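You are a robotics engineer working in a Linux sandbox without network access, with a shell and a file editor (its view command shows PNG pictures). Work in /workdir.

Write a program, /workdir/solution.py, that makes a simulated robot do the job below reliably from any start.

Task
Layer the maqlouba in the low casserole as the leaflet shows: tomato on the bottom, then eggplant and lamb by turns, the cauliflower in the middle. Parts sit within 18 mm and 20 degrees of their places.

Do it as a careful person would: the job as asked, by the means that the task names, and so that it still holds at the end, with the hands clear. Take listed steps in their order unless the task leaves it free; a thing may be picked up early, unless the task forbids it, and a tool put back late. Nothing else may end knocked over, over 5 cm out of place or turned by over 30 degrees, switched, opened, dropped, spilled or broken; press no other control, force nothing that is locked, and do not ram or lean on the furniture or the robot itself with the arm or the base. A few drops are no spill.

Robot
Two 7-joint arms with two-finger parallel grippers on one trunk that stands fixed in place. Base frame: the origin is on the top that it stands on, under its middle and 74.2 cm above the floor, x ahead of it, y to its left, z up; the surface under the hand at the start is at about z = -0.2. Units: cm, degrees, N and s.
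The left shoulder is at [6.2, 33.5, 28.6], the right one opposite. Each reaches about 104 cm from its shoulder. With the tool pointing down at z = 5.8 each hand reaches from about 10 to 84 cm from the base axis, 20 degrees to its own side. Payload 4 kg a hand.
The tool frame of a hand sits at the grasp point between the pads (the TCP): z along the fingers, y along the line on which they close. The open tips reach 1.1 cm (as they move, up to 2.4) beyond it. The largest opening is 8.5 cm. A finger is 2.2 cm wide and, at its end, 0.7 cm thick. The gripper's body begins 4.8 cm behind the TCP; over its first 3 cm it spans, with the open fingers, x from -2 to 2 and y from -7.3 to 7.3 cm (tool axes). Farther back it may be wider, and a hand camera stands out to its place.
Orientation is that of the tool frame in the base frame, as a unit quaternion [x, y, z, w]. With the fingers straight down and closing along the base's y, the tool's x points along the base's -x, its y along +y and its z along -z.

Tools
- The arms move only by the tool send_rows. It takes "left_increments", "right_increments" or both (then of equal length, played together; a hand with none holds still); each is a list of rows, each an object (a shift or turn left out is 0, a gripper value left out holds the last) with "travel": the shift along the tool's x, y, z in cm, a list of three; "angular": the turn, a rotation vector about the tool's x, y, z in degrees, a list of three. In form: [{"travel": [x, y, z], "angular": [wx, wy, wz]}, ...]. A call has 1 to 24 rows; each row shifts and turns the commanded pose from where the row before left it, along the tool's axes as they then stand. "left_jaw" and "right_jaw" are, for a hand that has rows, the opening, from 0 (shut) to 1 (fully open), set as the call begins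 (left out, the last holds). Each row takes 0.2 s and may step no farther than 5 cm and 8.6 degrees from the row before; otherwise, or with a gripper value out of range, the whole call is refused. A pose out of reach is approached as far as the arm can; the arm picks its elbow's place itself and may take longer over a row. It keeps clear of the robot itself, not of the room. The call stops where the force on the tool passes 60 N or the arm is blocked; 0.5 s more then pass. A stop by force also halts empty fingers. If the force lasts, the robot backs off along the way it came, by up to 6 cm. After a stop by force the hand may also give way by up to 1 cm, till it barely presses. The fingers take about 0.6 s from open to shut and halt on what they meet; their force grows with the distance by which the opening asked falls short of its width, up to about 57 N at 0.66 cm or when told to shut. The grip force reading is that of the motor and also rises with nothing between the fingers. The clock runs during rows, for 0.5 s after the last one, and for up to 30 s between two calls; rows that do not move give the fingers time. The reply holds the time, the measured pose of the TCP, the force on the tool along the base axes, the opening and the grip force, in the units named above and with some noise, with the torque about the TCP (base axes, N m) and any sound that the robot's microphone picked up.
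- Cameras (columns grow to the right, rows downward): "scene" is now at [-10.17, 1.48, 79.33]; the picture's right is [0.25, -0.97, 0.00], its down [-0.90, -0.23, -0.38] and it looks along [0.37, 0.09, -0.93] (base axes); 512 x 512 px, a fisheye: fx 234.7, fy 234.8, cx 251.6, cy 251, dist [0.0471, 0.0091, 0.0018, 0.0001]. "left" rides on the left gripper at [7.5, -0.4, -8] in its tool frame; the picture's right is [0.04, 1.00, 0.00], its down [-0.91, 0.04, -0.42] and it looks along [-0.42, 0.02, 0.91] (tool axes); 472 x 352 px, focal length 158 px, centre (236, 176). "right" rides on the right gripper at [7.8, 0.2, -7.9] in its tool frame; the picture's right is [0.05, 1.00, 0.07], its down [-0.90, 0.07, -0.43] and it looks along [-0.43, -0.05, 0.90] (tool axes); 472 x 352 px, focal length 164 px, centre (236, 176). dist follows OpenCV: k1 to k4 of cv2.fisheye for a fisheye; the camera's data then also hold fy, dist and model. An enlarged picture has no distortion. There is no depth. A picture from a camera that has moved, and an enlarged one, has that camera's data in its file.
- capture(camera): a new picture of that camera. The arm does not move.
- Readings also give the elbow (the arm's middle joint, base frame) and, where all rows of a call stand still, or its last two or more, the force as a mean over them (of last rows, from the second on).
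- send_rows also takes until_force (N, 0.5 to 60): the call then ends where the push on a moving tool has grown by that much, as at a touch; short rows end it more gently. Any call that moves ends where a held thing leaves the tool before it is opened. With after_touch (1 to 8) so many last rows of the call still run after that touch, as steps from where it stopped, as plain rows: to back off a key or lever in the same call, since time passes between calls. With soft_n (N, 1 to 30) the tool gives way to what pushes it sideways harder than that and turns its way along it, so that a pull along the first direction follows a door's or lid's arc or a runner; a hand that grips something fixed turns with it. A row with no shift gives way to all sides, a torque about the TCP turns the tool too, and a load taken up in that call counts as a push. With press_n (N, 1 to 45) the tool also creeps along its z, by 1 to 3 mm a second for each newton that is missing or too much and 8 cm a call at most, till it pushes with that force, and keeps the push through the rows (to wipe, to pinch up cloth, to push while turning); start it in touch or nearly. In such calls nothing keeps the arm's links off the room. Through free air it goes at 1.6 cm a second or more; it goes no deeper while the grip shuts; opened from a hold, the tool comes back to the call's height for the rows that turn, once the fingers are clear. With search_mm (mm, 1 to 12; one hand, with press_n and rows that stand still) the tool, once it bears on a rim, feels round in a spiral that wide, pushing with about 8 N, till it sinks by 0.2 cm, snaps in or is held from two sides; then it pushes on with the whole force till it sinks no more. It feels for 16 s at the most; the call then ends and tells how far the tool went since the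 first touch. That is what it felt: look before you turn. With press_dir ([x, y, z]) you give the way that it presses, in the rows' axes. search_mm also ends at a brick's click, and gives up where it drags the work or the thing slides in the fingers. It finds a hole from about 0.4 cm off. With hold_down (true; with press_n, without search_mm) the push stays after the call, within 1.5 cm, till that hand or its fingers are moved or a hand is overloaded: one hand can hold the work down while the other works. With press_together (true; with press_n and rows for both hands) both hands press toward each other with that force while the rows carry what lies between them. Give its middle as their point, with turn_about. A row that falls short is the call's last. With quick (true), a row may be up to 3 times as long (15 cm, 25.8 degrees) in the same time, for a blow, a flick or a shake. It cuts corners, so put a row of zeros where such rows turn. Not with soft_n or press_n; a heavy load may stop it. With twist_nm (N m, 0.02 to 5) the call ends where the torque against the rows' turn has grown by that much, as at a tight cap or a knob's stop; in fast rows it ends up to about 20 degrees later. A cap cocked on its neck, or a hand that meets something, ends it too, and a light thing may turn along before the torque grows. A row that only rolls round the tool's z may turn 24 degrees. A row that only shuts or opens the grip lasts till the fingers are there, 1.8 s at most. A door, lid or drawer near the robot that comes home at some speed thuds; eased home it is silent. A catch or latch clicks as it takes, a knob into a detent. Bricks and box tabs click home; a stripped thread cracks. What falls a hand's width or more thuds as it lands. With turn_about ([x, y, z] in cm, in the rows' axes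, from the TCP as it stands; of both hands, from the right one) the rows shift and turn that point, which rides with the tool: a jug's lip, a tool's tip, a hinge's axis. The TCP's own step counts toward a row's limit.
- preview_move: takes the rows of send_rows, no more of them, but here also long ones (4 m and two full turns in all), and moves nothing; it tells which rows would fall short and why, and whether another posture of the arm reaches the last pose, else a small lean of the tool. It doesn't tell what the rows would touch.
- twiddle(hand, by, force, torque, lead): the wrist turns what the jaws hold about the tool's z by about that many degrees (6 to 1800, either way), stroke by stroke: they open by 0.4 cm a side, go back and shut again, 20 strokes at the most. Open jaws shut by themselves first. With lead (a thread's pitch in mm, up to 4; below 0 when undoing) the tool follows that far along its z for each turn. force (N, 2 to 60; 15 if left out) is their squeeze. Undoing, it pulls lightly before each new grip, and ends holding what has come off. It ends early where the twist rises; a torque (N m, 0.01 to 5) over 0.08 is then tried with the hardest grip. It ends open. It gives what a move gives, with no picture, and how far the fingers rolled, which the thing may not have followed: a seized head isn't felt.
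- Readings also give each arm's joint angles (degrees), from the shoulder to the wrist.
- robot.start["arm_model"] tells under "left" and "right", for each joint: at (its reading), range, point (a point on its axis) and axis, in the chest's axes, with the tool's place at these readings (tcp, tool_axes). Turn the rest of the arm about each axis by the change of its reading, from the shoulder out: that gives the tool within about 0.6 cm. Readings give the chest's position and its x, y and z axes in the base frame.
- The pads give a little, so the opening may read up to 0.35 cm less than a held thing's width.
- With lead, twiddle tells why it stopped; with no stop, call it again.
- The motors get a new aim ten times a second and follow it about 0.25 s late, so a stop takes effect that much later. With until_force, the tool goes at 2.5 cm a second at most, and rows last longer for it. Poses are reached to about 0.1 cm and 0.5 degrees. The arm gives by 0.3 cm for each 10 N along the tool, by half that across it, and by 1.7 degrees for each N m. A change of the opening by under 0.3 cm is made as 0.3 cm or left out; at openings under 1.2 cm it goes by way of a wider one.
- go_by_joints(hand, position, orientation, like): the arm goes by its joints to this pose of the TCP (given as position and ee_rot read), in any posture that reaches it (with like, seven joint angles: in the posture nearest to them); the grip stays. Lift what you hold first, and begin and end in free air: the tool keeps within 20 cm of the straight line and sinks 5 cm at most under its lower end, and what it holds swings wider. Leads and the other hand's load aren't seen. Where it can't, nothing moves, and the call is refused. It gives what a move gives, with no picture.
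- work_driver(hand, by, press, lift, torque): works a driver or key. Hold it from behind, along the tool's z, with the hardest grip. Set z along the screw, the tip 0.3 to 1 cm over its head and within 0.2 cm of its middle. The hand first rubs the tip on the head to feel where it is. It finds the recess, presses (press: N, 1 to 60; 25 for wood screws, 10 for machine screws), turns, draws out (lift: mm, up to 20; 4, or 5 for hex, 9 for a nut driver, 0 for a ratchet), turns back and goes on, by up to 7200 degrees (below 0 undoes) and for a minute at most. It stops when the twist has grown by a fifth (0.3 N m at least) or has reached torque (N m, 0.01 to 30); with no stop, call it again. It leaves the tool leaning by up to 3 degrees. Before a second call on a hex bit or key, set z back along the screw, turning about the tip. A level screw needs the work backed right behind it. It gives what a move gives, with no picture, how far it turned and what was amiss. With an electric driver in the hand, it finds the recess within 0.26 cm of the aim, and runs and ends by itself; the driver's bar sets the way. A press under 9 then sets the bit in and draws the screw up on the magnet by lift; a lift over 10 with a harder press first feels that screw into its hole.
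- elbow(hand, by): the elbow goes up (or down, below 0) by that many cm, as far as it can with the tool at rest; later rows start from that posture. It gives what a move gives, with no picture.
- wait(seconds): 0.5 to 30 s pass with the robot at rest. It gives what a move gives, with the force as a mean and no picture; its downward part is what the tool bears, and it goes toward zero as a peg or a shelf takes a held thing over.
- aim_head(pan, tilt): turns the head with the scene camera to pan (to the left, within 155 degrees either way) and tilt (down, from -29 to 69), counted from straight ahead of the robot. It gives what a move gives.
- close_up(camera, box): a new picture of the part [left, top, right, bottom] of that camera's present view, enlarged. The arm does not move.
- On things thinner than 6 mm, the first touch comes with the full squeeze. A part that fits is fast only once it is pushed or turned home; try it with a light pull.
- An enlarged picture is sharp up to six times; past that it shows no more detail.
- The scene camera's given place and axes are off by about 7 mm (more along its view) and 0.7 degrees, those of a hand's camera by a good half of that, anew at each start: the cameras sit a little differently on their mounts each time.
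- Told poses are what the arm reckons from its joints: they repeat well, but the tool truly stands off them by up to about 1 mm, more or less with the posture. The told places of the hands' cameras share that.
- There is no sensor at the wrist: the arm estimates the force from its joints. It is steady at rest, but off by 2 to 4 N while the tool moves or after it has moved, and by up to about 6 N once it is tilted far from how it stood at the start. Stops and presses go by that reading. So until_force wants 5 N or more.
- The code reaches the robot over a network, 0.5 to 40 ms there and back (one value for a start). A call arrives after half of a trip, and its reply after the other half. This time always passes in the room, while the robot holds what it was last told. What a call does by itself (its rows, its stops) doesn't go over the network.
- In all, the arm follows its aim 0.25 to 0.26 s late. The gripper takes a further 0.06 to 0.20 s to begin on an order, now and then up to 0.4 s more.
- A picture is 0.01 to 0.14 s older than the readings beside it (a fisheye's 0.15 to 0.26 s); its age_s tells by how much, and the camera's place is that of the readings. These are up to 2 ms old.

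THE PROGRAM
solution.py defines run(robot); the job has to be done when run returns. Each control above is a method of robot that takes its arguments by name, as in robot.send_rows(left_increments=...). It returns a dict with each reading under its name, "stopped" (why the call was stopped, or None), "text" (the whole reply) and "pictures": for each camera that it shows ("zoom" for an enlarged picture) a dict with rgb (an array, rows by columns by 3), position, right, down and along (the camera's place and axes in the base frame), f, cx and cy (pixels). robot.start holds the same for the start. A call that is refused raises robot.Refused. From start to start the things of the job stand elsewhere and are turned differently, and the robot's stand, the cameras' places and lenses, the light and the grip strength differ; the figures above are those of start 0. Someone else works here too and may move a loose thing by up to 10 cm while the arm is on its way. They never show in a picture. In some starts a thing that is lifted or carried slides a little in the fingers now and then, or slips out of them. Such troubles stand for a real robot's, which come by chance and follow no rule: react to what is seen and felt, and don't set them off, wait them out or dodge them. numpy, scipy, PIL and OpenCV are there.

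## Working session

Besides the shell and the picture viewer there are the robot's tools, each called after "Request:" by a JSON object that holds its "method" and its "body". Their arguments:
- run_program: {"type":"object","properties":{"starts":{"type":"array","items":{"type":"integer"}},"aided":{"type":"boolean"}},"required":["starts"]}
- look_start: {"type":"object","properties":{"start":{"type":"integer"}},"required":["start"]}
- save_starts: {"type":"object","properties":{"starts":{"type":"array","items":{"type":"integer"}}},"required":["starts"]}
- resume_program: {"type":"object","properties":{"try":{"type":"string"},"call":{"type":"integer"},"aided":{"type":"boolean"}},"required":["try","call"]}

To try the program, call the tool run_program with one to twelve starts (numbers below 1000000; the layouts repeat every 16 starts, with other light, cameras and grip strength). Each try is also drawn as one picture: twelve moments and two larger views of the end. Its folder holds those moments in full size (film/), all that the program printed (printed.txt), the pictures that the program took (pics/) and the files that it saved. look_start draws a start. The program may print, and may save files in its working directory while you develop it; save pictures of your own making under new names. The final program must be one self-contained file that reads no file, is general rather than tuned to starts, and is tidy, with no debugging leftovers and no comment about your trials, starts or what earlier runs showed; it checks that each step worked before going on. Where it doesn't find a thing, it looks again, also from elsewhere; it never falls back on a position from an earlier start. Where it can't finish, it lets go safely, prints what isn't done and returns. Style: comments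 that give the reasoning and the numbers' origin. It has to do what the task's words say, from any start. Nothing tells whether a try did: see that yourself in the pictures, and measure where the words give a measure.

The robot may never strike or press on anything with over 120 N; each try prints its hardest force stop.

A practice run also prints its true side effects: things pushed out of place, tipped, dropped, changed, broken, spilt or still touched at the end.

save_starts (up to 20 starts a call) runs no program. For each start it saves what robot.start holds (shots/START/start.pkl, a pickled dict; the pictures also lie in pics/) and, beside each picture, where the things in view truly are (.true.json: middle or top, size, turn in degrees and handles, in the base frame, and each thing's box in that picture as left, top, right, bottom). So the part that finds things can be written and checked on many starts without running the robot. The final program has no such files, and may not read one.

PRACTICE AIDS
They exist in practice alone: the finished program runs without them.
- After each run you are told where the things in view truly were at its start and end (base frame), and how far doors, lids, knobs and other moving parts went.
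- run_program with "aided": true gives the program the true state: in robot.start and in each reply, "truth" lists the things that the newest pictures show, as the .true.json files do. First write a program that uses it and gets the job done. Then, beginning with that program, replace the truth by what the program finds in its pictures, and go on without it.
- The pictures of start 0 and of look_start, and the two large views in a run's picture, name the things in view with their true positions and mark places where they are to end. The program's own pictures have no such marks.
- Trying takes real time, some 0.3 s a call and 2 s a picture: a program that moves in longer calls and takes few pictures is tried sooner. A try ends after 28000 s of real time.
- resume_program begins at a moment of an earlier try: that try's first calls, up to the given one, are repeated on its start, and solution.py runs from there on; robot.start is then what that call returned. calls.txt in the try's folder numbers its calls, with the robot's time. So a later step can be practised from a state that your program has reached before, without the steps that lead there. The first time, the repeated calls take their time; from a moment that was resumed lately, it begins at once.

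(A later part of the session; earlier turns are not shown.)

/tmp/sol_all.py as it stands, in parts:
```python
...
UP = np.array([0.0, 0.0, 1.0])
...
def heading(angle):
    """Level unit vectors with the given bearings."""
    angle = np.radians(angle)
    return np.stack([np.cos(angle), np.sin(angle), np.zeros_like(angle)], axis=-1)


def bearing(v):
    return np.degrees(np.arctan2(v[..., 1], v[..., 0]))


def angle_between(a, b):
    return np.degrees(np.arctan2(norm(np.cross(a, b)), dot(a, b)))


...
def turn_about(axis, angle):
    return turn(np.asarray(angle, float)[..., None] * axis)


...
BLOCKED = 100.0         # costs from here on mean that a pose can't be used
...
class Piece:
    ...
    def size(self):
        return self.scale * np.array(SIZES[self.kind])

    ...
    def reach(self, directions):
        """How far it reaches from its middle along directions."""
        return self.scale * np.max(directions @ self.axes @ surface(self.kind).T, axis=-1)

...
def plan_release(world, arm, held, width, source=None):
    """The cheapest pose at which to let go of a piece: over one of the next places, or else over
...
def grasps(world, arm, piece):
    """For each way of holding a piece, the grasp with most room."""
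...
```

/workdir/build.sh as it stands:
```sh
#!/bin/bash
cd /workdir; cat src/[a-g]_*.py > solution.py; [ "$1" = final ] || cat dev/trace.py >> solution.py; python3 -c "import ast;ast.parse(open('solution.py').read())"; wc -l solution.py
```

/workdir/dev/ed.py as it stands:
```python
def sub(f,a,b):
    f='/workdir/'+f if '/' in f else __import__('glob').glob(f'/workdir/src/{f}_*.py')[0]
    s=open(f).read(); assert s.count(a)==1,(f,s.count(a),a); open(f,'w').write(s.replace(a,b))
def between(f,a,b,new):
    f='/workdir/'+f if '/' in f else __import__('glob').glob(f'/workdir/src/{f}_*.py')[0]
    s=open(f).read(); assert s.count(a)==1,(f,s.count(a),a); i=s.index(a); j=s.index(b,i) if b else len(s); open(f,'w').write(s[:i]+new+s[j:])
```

View /workdir/v/x.png

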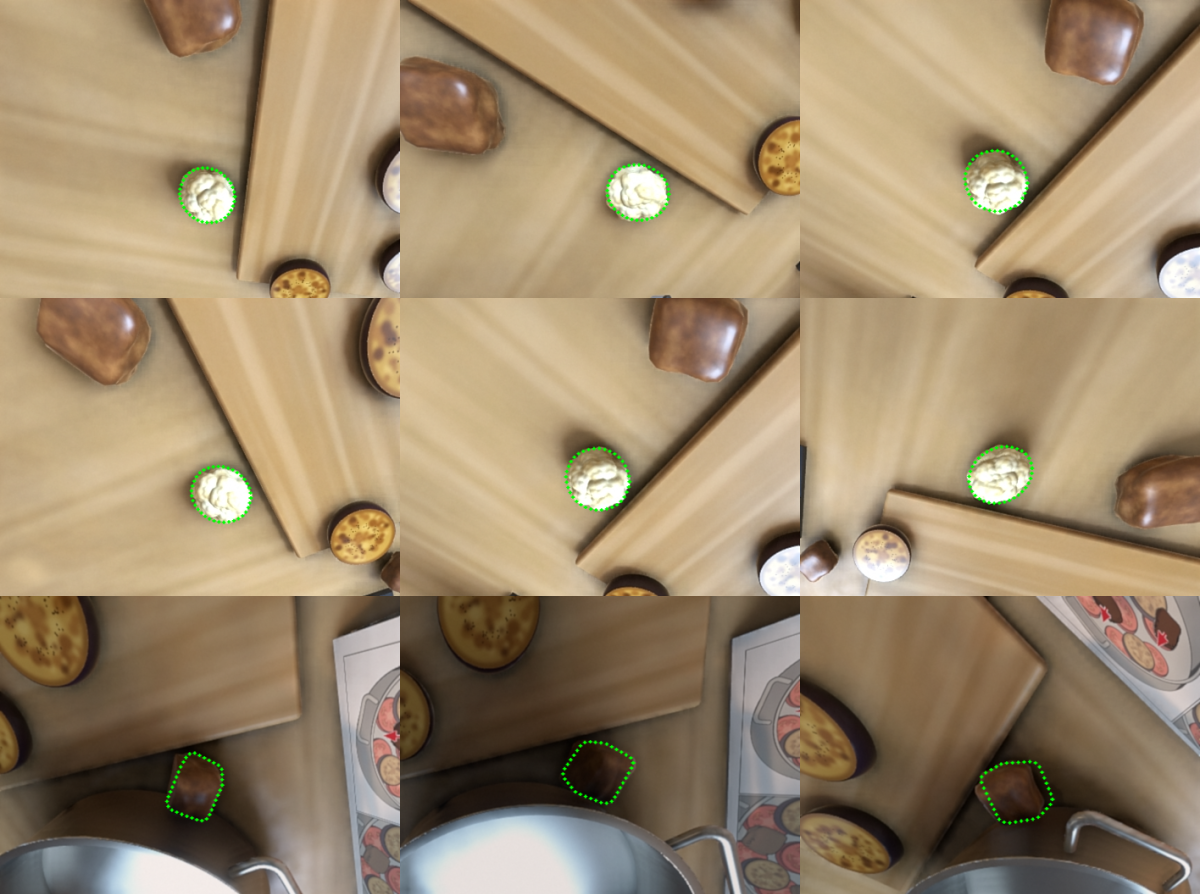

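```bash
cd /workdir && python - <<'E'
import sys; sys.path.insert(0,'dev')
from ed import *
between('f','def grasps(world',"    # How high over the piece's underside",'''def grasps(world, arm, piece, skew):
    """For each way of holding a piece, the grasp with most room. The jaws of a piece that isn't
    round from above are turned by `skew` from the best directions."""
    standing = np.argmax(np.abs(piece.axes[2])) if piece.kind == 'lamb' else 2
    upward = piece.axes[:, standing] * np.sign(piece.axes[2, standing])
    height = piece.size[standing]
    if piece.kind == 'lamb':
        sides = (turn_about(upward, skew) @ piece.axes).T
        widths = np.maximum(piece.size, piece.reach(sides) + piece.reach(-sides))
        ways = [(sign * sides[[i]], widths[i])
                for i in range(3) if i != standing for sign in (1, -1)]
        upward = UP if standing != 2 and angle_between(upward, UP) < 14 else upward
    elif piece.kind == 'cauliflower' and piece.tilt > 90:
        # It is righted about the line on which the jaws close, as the hand leans farthest so.
        hinge = heading(bearing(np.cross(UP, upward)) + skew)
        ways, upward = [(sign * hinge[None], piece.size[0]) for sign in (1, -1)], UP
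    else:
        ways = [] if skew else [(heading(np.arange(0.0, 360, 10)) @ piece.axes.T, piece.size[0])]
''')
between('f','    best, least = None, BLOCKED','def effort','''    best, least = None, BLOCKED
    for skew in (0, 15, -15, 30, -30, 45):
        awry = np.sqrt(abs(skew))       # such a grip may turn the piece, so it is a late resort
        if awry >= least:
            break
        for grasp in sorted(grasps(world, arm, piece, skew), key=lambda each: each.cost):
            if awry + grasp.cost >= least:
                break
            release = plan_release(world, arm, grasp.held, grasp.width, piece)
            if awry + grasp.cost + release.cost < least:
                best, least = grasp, awry + grasp.cost + release.cost
    return best


''')
E
grep -n "surprise\|believable\|fallen into" src/*.py | wc -l; ./build.sh
```

```text
7
1864 solution.py
```

Request:
{"method": "run_program", "body": {"starts": [2,3,6,7,8,11,12,13,14,15,29], "aided": true}}

```text
start 2: the program ran to its end; ended at 879 s after 526 calls; force stops 0; side effects: none; picture: runs/025_start2/film.png
truly, at the start (base frame, cm): low casserole middle [34.9, -9.9, 3.8], turned -103.0 degrees; tomato slice middle [13.2, -20.8, 0.4], turned -75.0 degrees; tomato slice middle [9.6, -43.5, 0.4], turned -140.0 degrees; tomato slice middle [27.6, -42.3, 1.7], turned 45.0 degrees; tomato slice middle [30.7, -33.9, 1.7], turned -177.0 degrees; tomato slice middle [33.9, -52.7, 1.7], turned -113.0 degrees; tomato slice middle [43.5, -31.3, 1.7], turned 173.0 degrees; tomato slice middle [46.6, -48.5, 1.7], turned 113.0 degrees; eggplant slice middle [18.3, 20.6, 1.3], turned -105.0 degrees; lamb chunk middle [22.9, 29.4, 1.3], turned 117.0 degrees; eggplant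 slice middle [34.6, 27.9, 1.2], turned 80.0 degrees; lamb chunk middle [38.8, 13.6, 2.5], turned -174.0 degrees; eggplant slice middle [55.0, 21.3, 0.5], turned 93.0 degrees; lamb chunk middle [43.3, 25.5, 2.5], turned 168.0 degrees; cauliflower floret middle [25.0, 10.5, 2.6], turned -70.0 degrees; white cutting board middle [35.0, -42.7, 0.4], turned -93.0 degrees
truly, at the end (base frame, cm): low casserole middle [34.9, -9.9, 3.8], turned -103.0 degrees; tomato slice middle [28.6, -11.9, 0.9], turned -72.0 degrees; tomato slice middle [36.4, -3.1, 0.9], turned 162.0 degrees; tomato slice middle [39.9, -14.5, 0.9], turned 47.0 degrees; tomato slice middle [30.1, -5.3, 0.9], turned -175.0 degrees; tomato slice middle [33.6, -16.3, 0.9], turned -95.0 degrees; tomato slice middle [41.5, -7.8, 0.9], turned 176.0 degrees; tomato slice middle [35.1, -9.5, 0.9], turned 116.0 degrees; eggplant slice middle [33.0, -3.7, 2.2], turned -148.0 degrees; lamb chunk middle [36.7, -15.3, 3.0], turned 17.0 degrees; eggplant slice middle [30.7, -14.5, 2.2], turned 22.0 degrees; lamb chunk middle [29.3, -8.7, 3.0], turned -103.0 degrees; eggplant slice middle [41.0, -11.3, 2.2], turned 65.0 degrees; lamb chunk middle [38.7, -5.9, 3.0], turned 137.0 degrees; cauliflower floret middle [34.9, -10.0, 3.0], turned -128.0 degrees; white cutting board middle [35.0, -42.7, 0.4], turned -93.0 degrees

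start 3: the program ran to its end; ended at 768 s after 438 calls; force stops 0; side effects: none; picture: runs/025_start3/film.png
truly, at the start (base frame, cm): low casserole middle [36.1, -4.3, 3.3], turned -85.0 degrees; tomato slice middle [30.0, -31.3, 0.8], turned -176.0 degrees; tomato slice middle [15.6, -17.5, -0.3], turned -151.0 degrees; tomato slice middle [45.2, -41.1, 0.8], turned 158.0 degrees; tomato slice middle [37.7, -25.4, 0.8], turned -134.0 degrees; tomato slice middle [23.7, -53.9, -0.3], turned 178.0 degrees; tomato slice middle [47.6, -29.1, 0.8], turned 64.0 degrees; tomato slice middle [34.3, -39.4, 0.8], turned 31.0 degrees; eggplant slice middle [18.3, 19.8, 1.1], turned -176.0 degrees; lamb chunk middle [35.7, 18.0, 1.9], turned 61.0 degrees; eggplant slice middle [26.4, 33.0, -0.1], turned 82.0 degrees; lamb chunk middle [47.8, 30.7, 0.7], turned -166.0 degrees; eggplant slice middle [40.4, 30.1, 1.1], turned -129.0 degrees; lamb chunk middle [29.2, 22.9, 1.9], turned 10.0 degrees; cauliflower floret middle [29.5, 13.5, 2.0], turned 61.0 degrees; leaflet middle [64.1, -7.9, 12.4], turned -84.0 degrees
truly, at the end (base frame, cm): low casserole middle [36.1, -4.3, 3.3], turned -85.0 degrees; tomato slice middle [41.8, -0.4, 0.2], turned -140.0 degrees; tomato slice middle [29.9, -1.5, 0.2], turned -176.0 degrees; tomato slice middle [30.5, -8.2, 0.2], turned 162.0 degrees; tomato slice middle [36.7, -11.2, 0.2], turned -69.0 degrees; tomato slice middle [36.1, 2.9, 0.2], turned 48.0 degrees; tomato slice middle [36.2, -4.3, 0.2], turned 70.0 degrees; tomato slice middle [42.2, -7.1, 0.2], turned 50.0 degrees; eggplant slice middle [33.4, -10.3, 1.6], turned -171.0 degrees; lamb chunk middle [41.5, 23.9, 1.9], turned 61.0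 degrees; eggplant slice middle [32.5, 1.0, 1.6], turned 74.0 degrees; lamb chunk middle [38.6, 0.8, 2.4], turned 156.0 degrees; eggplant slice middle [42.7, -3.9, 1.6], turned -139.0 degrees; lamb chunk middle [39.7, -9.2, 2.4], turned 35.0 degrees; cauliflower floret middle [29.5, 13.5, 2.0], turned 61.0 degrees; white cutting board middle [37.8, -33.5, -0.3], turned -87.0 degrees

start 6: the program ran to its end; ended at 851 s after 514 calls; force stops 0; side effects: floret broken; picture: runs/025_start6/film.png
truly, at the start (base frame, cm): low casserole middle [32.2, 2.9, 3.4], turned -72.0 degrees; tomato slice middle [30.7, -16.4, 1.1], turned 134.0 degrees; tomato slice middle [14.4, -24.9, -0.1], turned 114.0 degrees; tomato slice middle [31.3, -44.7, -0.1], turned 68.0 degrees; tomato slice middle [57.3, -31.9, -0.1], turned 84.0 degrees; tomato slice middle [36.2, -28.1, 1.1], turned 127.0 degrees; tomato slice middle [41.3, -20.0, 1.1], turned -123.0 degrees; tomato slice middle [44.7, -30.4, 1.1], turned -56.0 degrees; eggplant slice middle [21.5, 30.3, 1.3], turned 97.0 degrees; lamb chunk middle [14.4, 26.6, 0.8], turned 54.0 degrees; eggplant slice middle [26.0, 20.8, 1.3], turned -83.0 degrees; lamb chunk middle [39.1, 40.7, 0.8], turned -59.0 degrees; eggplant slice middle [33.6, 24.7, 1.3], turned 96.0 degrees; lamb chunk middle [43.6, 19.1, 2.1], turned -127.0 degrees; cauliflower floret middle [28.6, 39.6, 0.9], turned -87.0 degrees; white cutting board middle [36.7, -25.4, -0.1], turned -87.0 degrees
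truly, at the end (base frame, cm): low casserole middle [32.2, 2.9, 3.4], turned -72.0 degrees; tomato slice middle [27.7, -2.3, 0.4], turned 92.0 degrees; tomato slice middle [25.7, 4.3, 0.4], turned 42.0 degrees; tomato slice middle [30.3, 9.6, 0.4], turned 131.0 degrees; tomato slice middle [32.1, 3.1, 0.4], turned 86.0 degrees; tomato slice middle [36.9, 8.1, 0.4], turned 115.0 degrees; tomato slice middle [34.4, -3.5, 0.4], turned -119.0 degrees; tomato slice middle [38.9, 1.6, 0.4], turned 6.0 degrees; eggplant slice middle [38.6, 4.9, 1.7], turned 25.0 degrees; lamb chunk middle [26.9, 1.2, 2.6], turned -71.0 degrees; eggplant slice middle [27.6, 7.1, 1.7], turned -80.0 degrees; lamb chunk middle [33.6, 8.5, 2.6], turned -13.0 degrees; eggplant slice middle [31.1, -3.6, 1.7], turned 57.0 degrees; lamb chunk middle [36.8, -1.3, 2.6], turned -133.0 degrees; cauliflower floret middle [31.7, 2.4, 2.6], turned -144.0 degrees; small serving board middle [33.8, 26.7, -0.1], turned -89.0 degrees

start 7: the program ran to its end; ended at 944 s after 495 calls; force stops 0; side effects: none; picture: runs/025_start7/film.png
truly, at the start (base frame, cm): low casserole middle [30.4, -10.1, 3.5], turned -75.0 degrees; tomato slice middle [18.7, -32.1, 0.6], turned -91.0 degrees; tomato slice middle [15.7, 19.4, 1.1], turned -133.0 degrees; tomato slice middle [4.4, -48.7, -0.2], turned -44.0 degrees; tomato slice middle [26.3, -41.1, 1.0], turned 100.0 degrees; tomato slice middle [28.5, -60.8, -0.2], turned -93.0 degrees; tomato slice middle [54.1, -41.8, -0.2], turned -116.0 degrees; tomato slice middle [42.4, -50.4, 1.0], turned -23.0 degrees; eggplant slice middle [7.0, 21.5, -0.1], turned -42.0 degrees; lamb chunk middle [41.6, 22.6, 0.8], turned 101.0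 degrees; eggplant slice middle [43.7, -39.0, 1.2], turned 180.0 degrees; lamb chunk middle [15.3, 9.3, 2.1], turned -49.0 degrees; eggplant slice middle [38.9, 10.6, 1.2], turned -19.0 degrees; lamb chunk middle [28.3, 23.5, 2.1], turned -41.0 degrees; cauliflower floret middle [8.8, 6.6, 0.8], turned 52.0 degrees; leaflet middle [58.2, -8.6, 12.4], turned -83.0 degrees
truly, at the end (base frame, cm): low casserole middle [30.4, -10.1, 3.5], turned -75.0 degrees; tomato slice middle [25.1, -15.3, 0.3], turned -91.0 degrees; tomato slice middle [23.5, -8.3, 0.3], turned -151.0 degrees; tomato slice middle [35.4, -5.0, 0.3], turned -104.0 degrees; tomato slice middle [28.7, -3.4, 0.3], turned 80.0 degrees; tomato slice middle [32.3, -17.0, 0.3], turned -93.0 degrees; tomato slice middle [30.6, -10.0, 0.3], turned -117.0 degrees; tomato slice middle [37.4, -12.0, 0.3], turned -54.0 degrees; eggplant slice middle [25.5, -5.3, 1.7], turned -43.0 degrees; lamb chunk middle [41.6, 22.6, 0.8], turned 101.0 degrees; eggplant slice middle [43.7, -39.0, 1.2], turned 180.0 degrees; lamb chunk middle [15.3, 9.3, 2.1], turned -49.0 degrees; eggplant slice middle [38.9, 10.6, 1.2], turned -19.0 degrees; lamb chunk middle [28.3, 23.5, 2.1], turned -41.0 degrees; cauliflower floret middle [8.8, 6.6, 0.8], turned 52.0 degrees; white cutting board middle [33.4, -39.1, -0.2], turned -87.0 degrees

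start 8: the program ran to its end; ended at 746 s after 447 calls; force stops 0; side effects: none; picture: runs/025_start8/film.png
truly, at the start (base frame, cm): low casserole middle [36.0, -3.7, 3.7], turned -96.0 degrees; tomato slice middle [39.1, -31.8, 1.3], turned 78.0 degrees; tomato slice middle [13.8, -18.5, 0.1], turned 143.0 degrees; tomato slice middle [50.7, -32.4, 1.3], turned -14.0 degrees; tomato slice middle [37.8, -53.6, 0.1], turned -25.0 degrees; tomato slice middle [43.7, -38.8, 1.3], turned 69.0 degrees; tomato slice middle [16.8, -40.8, 0.1], turned 122.0 degrees; tomato slice middle [48.6, -45.2, 1.3], turned -141.0 degrees; eggplant slice middle [43.1, 23.9, 1.5], turned -40.0 degrees; lamb chunk middle [17.0, 22.8, 1.2], turned 0.0 degrees; eggplant slice middle [15.4, 15.0, 0.3], turned 74.0 degrees; lamb chunk middle [29.7, 33.2, 1.1], turned -158.0 degrees; eggplant slice middle [40.0, 33.6, 0.3], turned 123.0 degrees; lamb chunk middle [50.7, 21.6, 1.1], turned 36.0 degrees; cauliflower floret middle [24.0, 15.1, 2.4], turned 49.0 degrees; white cutting board middle [42.3, -34.8, 0.1], turned -83.0 degrees
truly, at the end (base frame, cm): low casserole middle [36.1, -3.7, 3.7], turned -96.0 degrees; tomato slice middle [30.4, 0.3, 0.6], turned 87.0 degrees; tomato slice middle [29.9, -6.6, 0.6], turned 152.0 degrees; tomato slice middle [36.1, -3.7, 0.6], turned -20.0 degrees; tomato slice middle [41.7, -7.8, 0.6], turned 29.0 degrees; tomato slice middle [42.5, -0.7, 0.6], turned 64.0 degrees; tomato slice middle [36.6, 3.1, 0.6], turned 88.0 degrees; tomato slice middle [35.4, -10.5, 0.6], turned -132.0 degrees; eggplant slice middle [42.6, -4.3, 2.0], turned -1.0 degrees; lamb chunk middle [39.2, 1.0, 2.8], turned -36.0 degrees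; eggplant slice middle [33.5, 2.1, 2.0], turned 53.0 degrees; lamb chunk middle [30.1, -3.1, 2.8], turned 85.0 degrees; eggplant slice middle [32.6, -8.8, 2.0], turned 117.0 degrees; lamb chunk middle [38.7, -9.2, 2.8], turned 23.0 degrees; cauliflower floret middle [24.0, 15.1, 2.4], turned 49.0 degrees; white cutting board middle [42.3, -34.8, 0.1], turned -83.0 degrees

start 11: the program ran to its end; ended at 755 s after 463 calls; force stops 0; side effects: none; picture: runs/025_start11/film.png
truly, at the start (base frame, cm): low casserole middle [38.2, -28.3, 3.4], turned -88.0 degrees; tomato slice middle [9.2, -43.5, 0.0], turned 136.0 degrees; tomato slice middle [48.8, -46.7, 1.2], turned -94.0 degrees; tomato slice middle [29.4, -78.6, 0.0], turned 45.0 degrees; tomato slice middle [13.7, -55.7, 0.0], turned 78.0 degrees; tomato slice middle [45.9, -69.1, 1.2], turned 74.0 degrees; tomato slice middle [41.5, -56.3, 1.2], turned -99.0 degrees; tomato slice middle [30.4, -57.6, 1.2], turned 163.0 degrees; eggplant slice middle [31.4, 10.1, 0.2], turned -148.0 degrees; lamb chunk middle [26.8, -2.1, 2.1], turned 34.0 degrees; eggplant slice middle [51.7, 0.4, 0.2], turned -82.0 degrees; lamb chunk middle [17.6, -11.0, 0.9], turned 162.0 degrees; eggplant slice middle [47.5, -10.9, 1.4], turned -64.0 degrees; lamb chunk middle [20.1, 2.0, 0.9], turned 2.0 degrees; cauliflower floret middle [43.0, 10.8, 1.0], turned 160.0 degrees; small serving board middle [36.2, -3.5, 0.0], turned -86.0 degrees
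truly, at the end (base frame, cm): low casserole middle [38.2, -28.3, 3.4], turned -88.0 degrees; tomato slice middle [38.0, -21.5, 0.5], turned 124.0 degrees; tomato slice middle [38.6, -34.7, 0.5], turned -61.0 degrees; tomato slice middle [32.8, -31.8, 0.5], turned -12.0 degrees; tomato slice middle [32.4, -25.2, 0.5], turned 66.0 degrees; tomato slice middle [43.9, -24.8, 0.5], turned 61.0 degrees; tomato slice middle [38.4, -28.3, 0.5], turned -96.0 degrees; tomato slice middle [44.4, -31.6, 0.5], turned 120.0 degrees; eggplant slice middle [35.4, -33.9, 1.8], turned -145.0 degrees; lamb chunk middle [41.4, -33.0, 2.5], turned 32.0 degrees; eggplant slice middle [34.8, -23.0, 1.8], turned -125.0 degrees; lamb chunk middle [32.9, -28.6, 2.5], turned 93.0 degrees; eggplant slice middle [44.3, -28.1, 1.8], turned -91.0 degrees; lamb chunk middle [40.6, -23.4, 2.5], turned -27.0 degrees; cauliflower floret middle [38.3, -28.3, 2.6], turned -137.0 degrees; white cutting board middle [40.8, -57.1, 0.0], turned -89.0 degrees

start 12: the program ran to its end; ended at 858 s after 497 calls; force stops 0; side effects: none; picture: runs/025_start12/film.png
truly, at the start (base frame, cm): low casserole middle [31.9, 0.2, 3.9], turned -81.0 degrees; tomato slice middle [56.8, -27.5, 0.4], turned 54.0 degrees; tomato slice middle [31.7, -47.3, 0.4], turned 164.0 degrees; tomato slice middle [23.2, -37.1, 1.6], turned -104.0 degrees; tomato slice middle [28.2, 17.1, 1.6], turned -148.0 degrees; tomato slice middle [43.0, -41.4, 1.6], turned -85.0 degrees; tomato slice middle [40.3, -25.1, 1.6], turned -72.0 degrees; tomato slice middle [21.6, -29.1, 1.3], turned 15.0 degrees; eggplant slice middle [55.2, 29.6, 0.5], turned -168.0 degrees; lamb chunk middle [24.6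, 37.1, 1.3], turned 1.0 degrees; eggplant slice middle [35.0, 26.3, 1.8], turned 150.0 degrees; lamb chunk middle [13.1, 14.5, 1.3], turned -159.0 degrees; eggplant slice middle [33.7, -19.3, 1.8], turned 103.0 degrees; lamb chunk middle [26.3, 29.7, 2.6], turned 142.0 degrees; cauliflower floret middle [15.3, 32.8, 1.4], turned -118.0 degrees; white cutting board middle [35.3, -29.1, 0.4], turned -93.0 degrees
truly, at the end (base frame, cm): low casserole middle [31.9, 0.2, 3.9], turned -81.0 degrees; tomato slice middle [32.0, 0.2, 0.9], turned 62.0 degrees; tomato slice middle [32.9, -6.7, 0.9], turned -173.0 degrees; tomato slice middle [37.4, 4.4, 0.9], turned 84.0 degrees; tomato slice middle [30.8, 7.0, 0.9], turned -153.0 degrees; tomato slice middle [26.7, -4.0, 0.9], turned -92.0 degrees; tomato slice middle [38.2, -2.3, 0.9], turned -49.0 degrees; tomato slice middle [25.5, 2.7, 0.9], turned -38.0 degrees; eggplant slice middle [29.6, -5.8, 2.2], turned 171.0 degrees; lamb chunk middle [35.4, -4.3, 3.1], turned 40.0 degrees; eggplant slice middle [38.3, 1.2, 2.2], turned -127.0 degrees; lamb chunk middle [34.0, 5.4, 3.1], turned 159.0 degrees; eggplant slice middle [27.9, 5.3, 2.2], turned 126.0 degrees; lamb chunk middle [26.4, -0.8, 3.1], turned 99.0 degrees; cauliflower floret middle [32.3, 0.5, 3.1], turned -78.0 degrees; white cutting board middle [35.3, -29.1, 0.4], turned -93.0 degrees

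start 13: the program ran to its end; ended at 873 s after 531 calls; force stops 0; side effects: tomato slice2 broken; picture: runs/025_start13/film.png
truly, at the start (base frame, cm): low casserole middle [32.3, -15.1, 3.1], turned -79.0 degrees; tomato slice middle [23.1, -41.7, 1.0], turned -76.0 degrees; tomato slice middle [17.5, -59.4, 0.9], turned 20.0 degrees; tomato slice middle [32.1, -42.2, 1.0], turned 34.0 degrees; tomato slice middle [10.1, -23.1, -0.3], turned 2.0 degrees; tomato slice middle [40.9, -39.9, 1.0], turned -85.0 degrees; tomato slice middle [33.2, -52.6, 1.0], turned 8.0 degrees; eggplant slice middle [16.3, 11.9, -0.1], turned 157.0 degrees; lamb chunk middle [35.9, 1.7, 1.9], turned 107.0 degrees; eggplant slice middle [27.3, 15.3, 1.1], turned -37.0 degrees; lamb chunk middle [26.6, 4.6, 1.9], turned -15.0 degrees; eggplant slice middle [38.7, 22.6, -0.1], turned -83.0 degrees; lamb chunk middle [11.3, -5.6, 0.7], turned 88.0 degrees; cauliflower floret middle [48.2, 14.0, 0.7], turned -127.0 degrees; leaflet middle [60.2, -15.4, 12.4], turned -92.0 degrees; white cutting board middle [32.6, -48.6, -0.2], turned -92.0 degrees
truly, at the end (base frame, cm): low casserole middle [32.5, -15.1, 3.1], turned -79.0 degrees; tomato slice middle [38.9, -17.3, 0.2], turned -65.0 degrees; tomato slice middle [37.3, -10.9, 0.2], turned -133.0 degrees; tomato slice middle [25.8, -12.8, 0.2], turned -19.0 degrees; tomato slice middle [31.4, -8.6, 0.2], turned 31.0 degrees; tomato slice middle [27.6, -19.5, 0.2], turned -47.0 degrees; tomato slice middle [32.6, -15.1, 0.2], turned -71.0 degrees; tomato slice middle [33.9, -21.5, 0.2], turned 50.0 degrees; eggplant slice middle [28.4, -10.4, 1.5], turned 108.0 degrees; lamb chunk middle [36.1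, -19.2, 2.3], turned 44.0 degrees; eggplant slice middle [38.5, -13.9, 1.5], turned -130.0 degrees; lamb chunk middle [27.0, -16.3, 2.3], turned -80.0 degrees; eggplant slice middle [30.4, -21.2, 1.5], turned -26.0 degrees; lamb chunk middle [34.3, -9.9, 2.3], turned 161.0 degrees; cauliflower floret middle [32.1, -15.1, 2.4], turned -160.0 degrees; white cutting board middle [32.6, -48.6, -0.2], turned -92.0 degrees

start 14: the program ran to its end; ended at 859 s after 499 calls; force stops 0; side effects: lamb chunk2 broken; picture: runs/025_start14/film.png
truly, at the start (base frame, cm): low casserole middle [37.5, 8.4, 4.1], turned -93.0 degrees; tomato slice middle [39.6, 38.3, 1.6], turned 45.0 degrees; tomato slice middle [14.6, -12.8, 0.4], turned 79.0 degrees; tomato slice middle [16.4, -36.7, 0.4], turned -120.0 degrees; tomato slice middle [28.0, -14.6, 1.6], turned -81.0 degrees; tomato slice middle [32.2, -32.1, 1.6], turned 161.0 degrees; tomato slice middle [44.8, -14.0, 1.6], turned -72.0 degrees; tomato slice middle [48.8, -27.3, 1.6], turned 91.0 degrees; eggplant slice middle [49.7, 45.4, 0.6], turned 81.0 degrees; lamb chunk middle [19.7, 39.9, 1.4], turned -118.0 degrees; eggplant slice middle [18.4, 32.0, 0.6], turned -15.0 degrees; lamb chunk middle [56.3, 38.9, 1.4], turned -85.0 degrees; eggplant slice middle [39.3, -24.7, 1.7], turned 104.0 degrees; lamb chunk middle [37.3, 44.8, 1.4], turned 179.0 degrees; cauliflower floret middle [27.1, 46.3, 1.5], turned -3.0 degrees; leaflet middle [64.7, 7.4, 13.0], turned -93.0 degrees
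truly, at the end (base frame, cm): low casserole middle [37.5, 8.4, 4.1], turned -93.0 degrees; tomato slice middle [37.9, 15.6, 0.9], turned 27.0 degrees; tomato slice middle [31.5, 12.2, 0.9], turned 77.0 degrees; tomato slice middle [43.8, 11.8, 0.9], turned 73.0 degrees; tomato slice middle [31.0, 5.1, 0.9], turned -128.0 degrees; tomato slice middle [43.5, 4.7, 0.9], turned -125.0 degrees; tomato slice middle [37.5, 8.2, 0.9], turned -75.0 degrees; tomato slice middle [37.2, 1.2, 0.9], turned 118.0 degrees; eggplant slice middle [34.5, 14.6, 2.4], turned 78.0 degrees; lamb chunk middle [40.3, 2.8, 3.2], turned -154.0 degrees; eggplant slice middle [44.3, 8.1, 2.4], turned -146.0 degrees; lamb chunk middle [31.3, 8.8, 3.2], turned -92.0 degrees; eggplant slice middle [33.7, 2.7, 2.4], turned 86.0 degrees; lamb chunk middle [40.7, 13.5, 3.2], turned 145.0 degrees; cauliflower floret middle [37.4, 8.2, 3.3], turned -67.0 degrees; white cutting board middle [35.7, -21.1, 0.4], turned -97.0 degrees

start 15: the program ran to its end; ended at 1013 s after 547 calls; force stops 3, the hardest at 122 N; side effects: none; picture: runs/025_start15/film.png
truly, at the start (base frame, cm): low casserole middle [32.9, 0.8, 3.9], turned -80.0 degrees; tomato slice middle [25.5, -28.1, 1.6], turned -148.0 degrees; tomato slice middle [16.4, -33.8, 0.4], turned -95.0 degrees; tomato slice middle [29.0, 32.9, 1.6], turned -58.0 degrees; tomato slice middle [6.4, -14.4, 0.4], turned 129.0 degrees; tomato slice middle [36.4, -47.0, 0.4], turned -93.0 degrees; tomato slice middle [22.4, 29.9, 1.6], turned 57.0 degrees; tomato slice middle [45.2, -34.5, 1.6], turned 9.0 degrees; eggplant slice middle [35.9, -22.8, 1.7], turned -104.0 degrees; lamb chunk middle [30.7, 21.7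, 2.6], turned 4.0 degrees; eggplant slice middle [39.1, 21.0, 1.7], turned 55.0 degrees; lamb chunk middle [46.9, 20.2, 2.6], turned -152.0 degrees; eggplant slice middle [45.6, -25.1, 1.7], turned -124.0 degrees; lamb chunk middle [15.9, 18.4, 1.3], turned 70.0 degrees; cauliflower floret middle [51.2, 33.1, 1.4], turned -71.0 degrees; leaflet middle [63.1, 1.6, 13.0], turned -88.0 degrees
truly, at the end (base frame, cm): low casserole middle [32.9, 0.8, 3.9], turned -80.0 degrees; tomato slice middle [38.1, 5.1, 0.9], turned -123.0 degrees; tomato slice middle [38.9, -1.6, 0.9], turned 18.0 degrees; tomato slice middle [26.2, 3.3, 0.9], turned -3.0 degrees; tomato slice middle [32.9, 0.8, 0.9], turned 123.0 degrees; tomato slice middle [34.2, -6.1, 0.9], turned -98.0 degrees; tomato slice middle [31.7, 7.6, 0.9], turned 82.0 degrees; tomato slice middle [27.6, -3.7, 0.9], turned 65.0 degrees; eggplant slice middle [30.7, -5.2, 2.3], turned -94.0 degrees; lamb chunk middle [41.9, -1.4, 3.6], turned 51.0 degrees; eggplant slice middle [28.6, 5.8, 2.3], turned 65.0 degrees; lamb chunk middle [34.6, 5.9, 3.1], turned 159.0 degrees; eggplant slice middle [38.9, 2.0, 2.3], turned -131.0 degrees; lamb chunk middle [27.2, -0.2, 3.1], turned 99.0 degrees; cauliflower floret middle [51.2, 33.1, 1.4], turned -71.0 degrees; white cutting board middle [35.7, -27.0, 0.4], turned -86.0 degrees

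start 29: the program ran to its end; ended at 885 s after 549 calls; force stops 0; side effects: none; picture: runs/025_start29/film.png
truly, at the start (base frame, cm): low casserole middle [32.3, -15.1, 3.1], turned -79.0 degrees; tomato slice middle [23.1, -41.7, 1.0], turned -76.0 degrees; tomato slice middle [17.6, -59.4, 0.9], turned 20.0 degrees; tomato slice middle [32.1, -42.1, 1.0], turned 34.0 degrees; tomato slice middle [10.1, -23.1, -0.3], turned 2.0 degrees; tomato slice middle [40.9, -39.9, 1.0], turned -85.0 degrees; tomato slice middle [33.2, -52.6, 1.0], turned 8.0 degrees; eggplant slice middle [16.3, 11.9, -0.1], turned 157.0 degrees; lamb chunk middle [35.9, 1.7, 1.9], turned 107.0 degrees; eggplant slice middle [27.3, 15.3, 1.1], turned -37.0 degrees; lamb chunk middle [26.6, 4.6, 1.9], turned -15.0 degrees; eggplant slice middle [38.6, 22.7, -0.1], turned -83.0 degrees; lamb chunk middle [11.3, -5.6, 0.7], turned 88.0 degrees; cauliflower floret middle [48.4, 14.0, 1.1], turned -127.0 degrees; leaflet middle [60.2, -15.4, 12.4], turned -92.0 degrees; white cutting board middle [32.6, -48.6, -0.2], turned -92.0 degrees
truly, at the end (base frame, cm): low casserole middle [32.5, -15.1, 3.1], turned -79.0 degrees; tomato slice middle [33.6, -21.7, 0.2], turned -19.0 degrees; tomato slice middle [37.6, -11.2, 0.2], turned -134.0 degrees; tomato slice middle [26.0, -12.9, 0.2], turned -2.0 degrees; tomato slice middle [38.8, -17.3, 0.2], turned -105.0 degrees; tomato slice middle [27.6, -19.6, 0.2], turned -16.0 degrees; tomato slice middle [32.7, -15.1, 0.2], turned -89.0 degrees; tomato slice middle [31.1, -8.6, 0.2], turned 65.0 degrees; eggplant slice middle [30.3, -21.3, 1.5], turned -147.0 degrees; lamb chunk middle [27.0, -16.3, 2.3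], turned 99.0 degrees; eggplant slice middle [28.2, -10.3, 1.5], turned -25.0 degrees; lamb chunk middle [34.0, -9.9, 2.3], turned -20.0 degrees; eggplant slice middle [38.3, -14.0, 1.5], turned -117.0 degrees; lamb chunk middle [36.1, -19.4, 2.3], turned 41.0 degrees; cauliflower floret middle [32.2, -15.3, 2.4], turned -114.0 degrees; white cutting board middle [32.6, -48.6, -0.2], turned -92.0 degrees
```

```bash
cd /workdir && for k in 3 7 8 15; do python dev/sum.py 25 $k 40 | uniq -c -f1 | cut -c5-; done
```

```text
  1 == 025_start3
  1 345s hand d[-0.03 -0.25 -0.13] r[ 0. 1. -0.] toma [35.8 2.61 11.37] t1 s0.40 err [-0.2 -0.39 0.37] T1 w-0.47 F2.4
  1 535s inspect right eggp [ 45.4 -17.89 1.26] 3 -> None
  1 651s ~the lamb isn't where it was.
  1 682s inspect right lamb [35.7 18. 1.99] 3 -> None
  1 688s jaws 4.70 -> 4.67 F0.0 [ 0.1 -2.5 0.6]
  1 688s jaws 4.56 -> 4.61 F0.0 [ 0.1 -2.5 0.6]
  1 688s jaws 4.42 -> 4.41 F0.0 [ 0.1 -2.6 0.7]
  1 760s inspect right lamb [28.86 26.79 0.65] 3 -> None
 14 760s ~no path is free.
  1 760s Not done: step 5 of the leaflet lacks a piece of lamb.
  1 760s Not done: step 6 of the leaflet lacks a piece of cauliflower.
  1 24 lines; ez [-0.01  0.21]   review 2 t0.3/74 t0.1/51 t0.3/46 t0.2/22 t0.3/29 t0.6/26 t0.2/26 e0.1/70 e0.2/64 e0.1/65 l0.6/59 l0.2/52  
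  1 == 025_start7
  1 162s inspect right toma [ 44.63 -39.02 1.29] 3 -> None
  1 269s touched, left 0.3 [-0.7 -0.6 0.4]
  1 328s jaws 5.09 -> 5.08 F0.4 [ 0.7 -0.7 2.9]
  1 328s ~stopped in row 1 (left hand): the held thing left the tool.
  1 381s touched, left 0.39 [ 0.7 -0.8 1. ]
  1 551s inspect right lamb [ -7.67 -49.58 1.29] 3 -> None
  1 551s ~the hand can't look at a place.
  1 574s inspect left eggp [-18.66 28.14 1.29] 2 -> None
  1 574s ~the hand can't look at a place.
  1 595s inspect right caul [18.55 14.7 1.29] 2 -> None
  1 608s inspect right caul [31.84 28.05 1.29] 2 -> None
  1 631s inspect left caul [ 15.62 -14.18 1.29] 2 -> None
  1 650s inspect right toma [-11.05 -56.11 1.29] 2 -> None
  1 662s inspect right caul [ 42.6 -27.99 1.29] 2 -> None
  4 662s ~the arm fell short.
  1 693s inspect left caul [13.82 -8.78 1.29] 2 -> None
  1 700s inspect left caul [ 18.1 -14.85 1.29] 2 -> None
  1 705s inspect left caul [ 17.87 -18.68 1.29] 2 -> None
  1 711s inspect left lamb [ 17.2 -11.4 1.29] 2 -> None
  1 722s inspect left caul [ 18.26 -36.82 1.29] 2 -> None
  1 722s ~no more eggplant was in sight.
  1 722s review 2 MISSING
  1 722s review 3 MISSING
  1 820s inspect left eggp [63.4 33.98 1.29] 2 -> None
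  1 834s inspect right caul [18.61 15.03 1.29] 2 -> None
  1 842s inspect right toma [ 45.23 -14.95 1.29] 2 -> None
  1 855s inspect right caul [31.45 28.13 1.29] 2 -> None
  1 855s ~the hand can't look at a place.
  1 875s inspect right caul [ 50.93 -21.4 1.29] 2 -> None
  1 875s ~the hand can't look at a place.
  1 884s inspect right caul [ 27.71 -39.59 1.29] 2 -> None
  1 884s ~the hand can't look at a place.
  1 901s inspect right caul [ 15.76 -16.47 1.29] 2 -> None
  1 908s inspect right caul [ 20.78 -20.74 1.29] 2 -> None
  1 912s inspect right caul [ 17.86 -16.32 1.29] 2 -> None
  1 919s inspect right caul [ 13.73 -20.89 1.29] 2 -> None
  1 926s inspect right caul [ 11.93 -13.69 1.29] 2 -> None
  1 48 lines; ez [0.02 0.26]   review 3 t0.3/77 t0.1/44 t0.1/76 t0.1/74 t0.3/51 t0.2/44 t0.2/73 e0.2/72 MISSING  
  1 == 025_start8
  1 428s jaws 5.61 -> 5.75 F10.8 [-1.4 1.3 1.4]
  1 478s jaws 5.61 -> 5.73 F10.5 [1.1 0.4 2.4]
  1 522s jaws 5.61 -> 5.75 F9.3 [ 0.5 -1.1 2.7]
  1 522s hand d[-0.38 0.16 0.49] r[-0. -0. -0.] eggp [32.07 -9.43 11.58] t0 s0.55 err [-0.23 -0.23 -0.52] T0 w-0.15 F9.1
  1 565s jaws 4.72 -> 4.71 F0.2 [0.1 0.2 0.4]
  1 565s jaws 4.58 -> 4.65 F0.0 [-0.2 0. 0.5]
  1 565s jaws 4.44 -> 4.44 F0.1 [-0.1 0. 0.3]
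  1 689s jaws 4.72 -> 4.71 F0.0 [-1.3 -0.7 1.6]
  1 689s jaws 4.58 -> 4.65 F0.0 [-1.5 -0.5 1.6]
  1 689s jaws 4.44 -> 4.44 F0.1 [-1.6 -0.7 1.6]
  1 689s jaws 4.30 -> 4.37 F0.3 [-1.5 -0.5 1.2]
 14 689s ~no path is free.
  1 689s Not done: step 6 of the leaflet lacks a piece of cauliflower.
  1 26 lines; ez [0.   0.14]   review 2 t0.2/65 t0.2/28 t0.2/28 t0.3/26 t0.2/26 e0.2/71 e0.2/63 e0.5/67 l0.3/55 l0.4/56 t0.2/26 l0.2/58 t0.3/47  
  1 == 025_start15
  1 170s ~the tomato isn't where it was.
  1 298s ~stopped in row 1 (right hand): the held thing left the tool.
  1 355s inspect right toma [ 45.15 -34.57 1.66] 3 -> None
  6 372s ~no path is free.
  4 372s ~the hand can't look at a place.
  1 743s ~stopped in row 11 (right hand): the held thing left the tool.
  1 743s hand d[-0.27 -0.04 0.07] r[-0. 1. 0.] lamb [36.17 -1.75 12.04] t1 s0.24 err [-5.73 -0.35 8.44] T123 w-0.35 F0.1
  1 743s ~the lamb isn't in the fingers.
  1 743s review 2 l5.8/37! lamb [29.3 5.67 4.15] t80 s0.37 err [-5.3 -0.23 1.05] T0
  1 743s review 3 MISSING
  1 837s inspect right caul [16.82 9.97 1.9 ] 3 -> None
  1 861s inspect right lamb [6.25 5.25 1.9 ] 2 -> None
  1 870s inspect right lamb [39.21 14.89 1.9 ] 2 -> None
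  1 876s inspect right lamb [0.17 3.37 1.9 ] 2 -> None
  1 876s ~the arm fell short.
  1 876s STOP stopped in row 6 (right hand): the arm was blocked (hand on something outside)
  1 876s ~stopped in row 6 (right hand): the arm was blocked (hand on something outside).
  1 876s STOP stopped in row 4 (right hand): the force on the tool passed its limit at 70 N (the readings are from after the stop); the commanded pose is now the me
  1 876s ~stopped in row 4 (right hand): the force on the tool passed its limit at 70 N (the readings are from after the stop).
  1 876s STOP stopped in row 10 (right hand): the arm was blocked (hand on something outside)
  1 876s ~stopped in row 10 (right hand): the arm was blocked (hand on something outside).
  1 876s STOP stopped in row 21 (right hand): the force on the tool passed its limit at 122 N (the readings are from after the stop); the commanded pose is now the 
  1 876s ~stopped in row 21 (right hand): the force on the tool passed its limit at 122 N (the readings are from after the stop).
  1 876s STOP stopped in row 22 (right hand): the force on the tool passed its limit at 60 N (the readings are from after the stop); the commanded pose is now the m
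  1 876s ~stopped in row 22 (right hand): the force on the tool passed its limit at 60 N (the readings are from after the stop).
  1 908s inspect right lamb [ -0.12 -55.08 1.9 ] 2 -> None
  1 908s ~the hand can't look at a place.
  1 925s inspect left caul [48.98 6.83 1.9 ] 2 -> None
  1 930s inspect left caul [50.92 9.89 1.9 ] 2 -> None
  1 935s inspect left caul [49.88 1.58 1.9 ] 2 -> None
  1 943s inspect left caul [18.68 -4.12 1.9 ] 2 -> None
  1 950s inspect left caul [19.21 0.91 1.9 ] 2 -> None
  1 52 lines; ez [-0.09  0.18]   review 3 t0.2/72 t0.2/54 t0.1/24 t0.1/27 t0.3/25 t0.5/27 e0.4/58 e0.1/69 e0.2/68 l0.7/54 l0.3/55 t0.1/26 MISSING  
```

```bash
cd /workdir && for k in 6 13 14 2 11 12 29; do python dev/sum.py 25 $k 14; done
```

```text
== 025_start6
114s jaws 4.87 -> 4.89 F0.8 [ 1.2 -0.3 1.6]
114s hand d[ 0.19 0.07 -0. ] r[ 0. -2. 0.] toma [32.41 2.74 11.6 ] t2 s0.59 err [ 0.21 -0.16 0.1 ] T3 w-0.53 F0.7
157s ~the tomato isn't where it was.
345s ~stopped in row 16 (right hand): the held thing left the tool.
345s hand d[ 0.11 0.03 -0.01] r[ 0. 1. -0.] toma [42.63 -9.14 11.47] t2 s0.01 err [-0.57 3.26 10.57] T24 w-0.43 F0.0
345s ~the tomato isn't in the fingers.
431s inspect right toma [ 44.66 -30.39 1.1 ] 3 -> None
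522s ~no path is free.
625s jaws 4.66 -> 4.63 F0.3 [ 0.3 -0.8 2. ]
625s jaws 4.52 -> 4.52 F0.4 [ 0.6 -1.5 1. ]
625s jaws 4.38 -> 4.45 F0.7 [ 1.3 -1.2 2.5]
681s jaws 4.66 -> 4.73 F0.1 [ 0.6 -1.4 2.4]
681s jaws 4.52 -> 4.52 F0.3 [ 0.3 -1.3 2.8]
681s jaws 4.38 -> 4.39 F0.3 [ 0. -1.8 2.2]
18 lines; ez [-0.23  0.12]   review 2 t0.3/56 t0.2/28 t0.2/26 t0.2/25 t0.2/25 t0.2/26 e0.2/71 e0.3/70 e0.2/68 l0.3/57 l0.4/41 l0.4/66 c0.8/63 t0.2/51  
== 025_start13
115s jaws 4.70 -> 4.67 F0.0 [-0.8 -0.4 0.5]
115s hand d[-0.28 0.01 0.15] r[ 0. 5. -0.] toma [ 41.01 -39.66 10.9 ] t5 s0.19 err [1.91 6.04 9.9 ] T0 w-0.58 F0.0
115s ~the tomato isn't in the fingers.
147s inspect right toma [ 41.02 -39.94 1.26] 3 -> None
153s ~stopped in row 4 (right hand): the held thing left the tool.
153s touched, left 0.44 [ 1. 0.2 -1.1]
307s touched, left 0.33 [-1.8 -1.1 0.4]
351s grasp c3.64 w5.3 o7.1 lean11 dir-81 held[ 0.74 -0. 1.93] j[-50. 15. 14.]
351s jaws 4.70 -> 4.67 F0.5 [-0.2 1.3 0.5]
351s ~stopped in row 1 (right hand): the held thing left the tool.
351s hand d[ 0.24 -0.07 0.09] r[ 0. -0. -0.] toma [ 17.31 -59.23 10.64] t28 s0.08 err [ 1.51 0.37 10.24] T16 w-0.58 F0.1
351s ~the tomato isn't in the fingers.
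384s hand d[0.01 0.06 0.13] r[ 0. -0. -0.] toma [ 26.1 -13.03 10.71] t0 s0.65 err [ 0.4 -0.13 0.31] T2 w-0.50 F1.0
528s jaws 5.36 -> 5.43 F8.8 [-1.5 -1.3 1.1]
23 lines; ez [-0.01  0.29]   review 2 t0.3/54 t0.3/33 t0.4/22 t0.5/24 t0.3/28 t0.3/23 e0.2/69 e0.2/67 e0.2/64 l0.5/60 l0.2/48 l0.4/48 c0.4/67 t0.3/28  
== 025_start14
390s grasp c54.44 w5.6 o7.4 lean7 dir-90 held[0.02 0. 1.78] j[-7. 79. 77.]
390s ~no path is free.
395s grasp c57.57 w5.6 o7.4 lean7 dir-90 held[0.02 0. 1.78] j[-7. 79. 77.]
395s ~no path is free.
510s jaws 5.79 -> 5.89 F9.1 [ 0.3 -1.7 2.5]
554s jaws 5.79 -> 5.89 F8.5 [ 0.2 -0.6 2.3]
611s jaws 4.86 -> 4.84 F0.0 [-0.1 0.4 -0.8]
611s jaws 4.72 -> 4.72 F0.1 [-0.1 0.3 -0.7]
611s jaws 4.58 -> 4.64 F0.1 [-0.2 0.3 -0.8]
669s jaws 4.86 -> 4.84 F0.1 [ 0. 0.2 -0.1]
669s jaws 4.72 -> 4.72 F0.1 [ 0.1 0.2 -0.1]
669s jaws 4.58 -> 4.64 F0.1 [0.1 0.1 0. ]
669s jaws 4.30 -> 4.32 F0.1 [-0.1 0. -0.2]
669s jaws 4.16 -> 4.16 F0.8 [-0.2 -0.2 0.2]
17 lines; ez [0.04 0.3 ]   review 2 t0.3/58 t0.2/21 t0.1/34 t0.2/31 t0.2/25 t0.1/22 e0.2/72 e0.2/73 e0.1/73 l0.2/42 l0.3/44 l0.1/51 c0.2/68 t0.1/51  
== 025_start2
161s hand d[-0.74 -0.09 0.04] r[-0. -0. -0.] toma [ 12.5 -20.87 11.65] t0 s0.17 err [-0.2 -4.57 11.25] T0 w-0.53 F0.0
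161s ~the tomato isn't in the fingers.
199s inspect left toma [ 13.24 -20.83 1.93] 3 -> None
381s ~the hand can't look at a place.
381s ~the hand can't look at a place.
444s grasp c4.46 w5.3 o6.2 lean37 dir-110 held[ 0.74 -0. 1.93] j[-20. 35. -2.]
630s jaws 4.51 -> 4.52 F0.0 [ 0.1 -1. 0.5]
630s jaws 4.37 -> 4.44 F0.1 [ 0.2 -0.6 0.3]
630s jaws 4.23 -> 4.24 F0.2 [ 0.4 -0.6 0.5]
630s jaws 4.09 -> 4.16 F0.5 [ 0.3 -0.8 0.7]
765s jaws 4.68 -> 4.72 F0.0 [-0.5 1.6 1.2]
765s jaws 4.54 -> 4.52 F0.0 [-0.6 1.6 1.1]
765s jaws 4.40 -> 4.44 F0.0 [-0.5 1.6 1.1]
765s jaws 4.26 -> 4.24 F0.0 [-0.5 1.6 1.2]
16 lines; ez [0.01 0.18]   review 2 t0.4/53 t0.2/36 t0.1/36 t0.3/36 e0.2/73 e0.3/76 e0.2/69 l0.2/52 l0.4/47 l0.2/45 t0.2/22 c0.2/64 t0.2/30 t0.2/26  
== 025_start11
293s touched, left 0.33 [0.5 0. 5.3]
598s jaws 4.40 -> 4.41 F0.0 [ 0.6 -0.7 1.7]
598s jaws 4.26 -> 4.29 F0.1 [ 0.7 -0.7 1.7]
598s jaws 4.12 -> 4.21 F0.0 [ 0.7 -0.6 1.8]
664s jaws 3.49 -> 3.60 F0.8 [ 0.8 -0.6 0.3]
5 lines; ez [0.01 0.27]   review 2 t0.2/68 t0.2/30 t0.2/27 t0.2/33 t0.3/30 t0.4/31 t0.5/35 e0.2/76 e0.3/76 e0.2/72 l0.3/56 l0.2/50 l0.3/54 c0.1/66  
== 025_start12
336s ~the hand can't look at a place.
643s ~no path is free.
643s ~the hand can't look at a place.
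707s jaws 3.70 -> 3.72 F0.4 [ 0.9 -0.4 2.3]
765s grasp None
765s ~no grasp of the cauliflower has room.
774s inspect right caul [15.33 32.93 1.29] 2 -> caul [15.19 32.35 1.34] t155 s0.34 err [-0.11 -0.45 -0.06] T0
774s grasp None
774s ~no grasp of the cauliflower has room.
783s grasp None
783s ~no grasp of the cauliflower has room.
800s ~the cauliflower isn't where it was.
814s grasp c4.41 w4.3 o6.1 lean38 dir-90 held[0.12 0. 1.53] j[-0. 37. -0.]
814s release c4.21 [32.14 0.34 5.13] lean18 j[-28. 39. 55.]
15 lines; ez [-0.18  0.15]   review 2 t0.2/60 t0.2/37 t0.1/26 t0.1/26 t0.2/33 e0.2/64 e0.1/72 e0.1/64 l0.5/55 l0.4/60 l0.3/52 t0.2/22 c0.5/58 t0.2/21  
== 025_start29
215s jaws 4.69 -> 4.74 F0.6 [ 0. -1.3 0.8]
215s ~stopped in row 1 (right hand): the held thing left the tool.
215s hand d[ 0. -0.03 -0.05] r[ 0. 4. -0.] toma [ 33.52 -52.7 11.06] t4 s0.83 err [0.12 0.1 0.06] T0 w-0.50 F0.4
215s hand d[ 0.1 -0.06 -0.01] r[ 0. -1. -0.] toma [31.11 -8.75 11.13] t1 s0.75 err [ 0.01 -0.05 0.13] T6 w-0.50 F0.7
261s hand d[-0.16 -0.08 0.09] r[-0. 0. 0.] toma [ 38.7 -17.44 10.84] t0 s0.76 err [-0. -0.04 0.14] T2 w-0.50 F0.7
314s ~the arm fell short.
374s ~the arm fell short.
374s ~the arm fell short.
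374s hand d[-0.05 -0.22 -0.03] r[ 0. -0. -0.] toma [ 36.82 -11.31 10.64] t10 s0.63 err [-0.08 -0.11 0.14] T9 w-0.50 F0.7
374s ~the arm fell short.
434s ~the tomato or the casserole keeps moving.
434s ~the tomato or the casserole keeps moving.
434s ~the tomato or the casserole keeps moving.
434s ~the tomato or the casserole keeps moving.
21 lines; ez [-0.23  0.27]   review 2 t0.5/49 t0.3/22 t0.2/35 t0.2/25 t0.5/29 t0.1/22 e0.2/72 e0.2/73 e0.2/66 l0.3/51 l0.4/48 l0.3/52 t0.1/21 c0.2/69  
```

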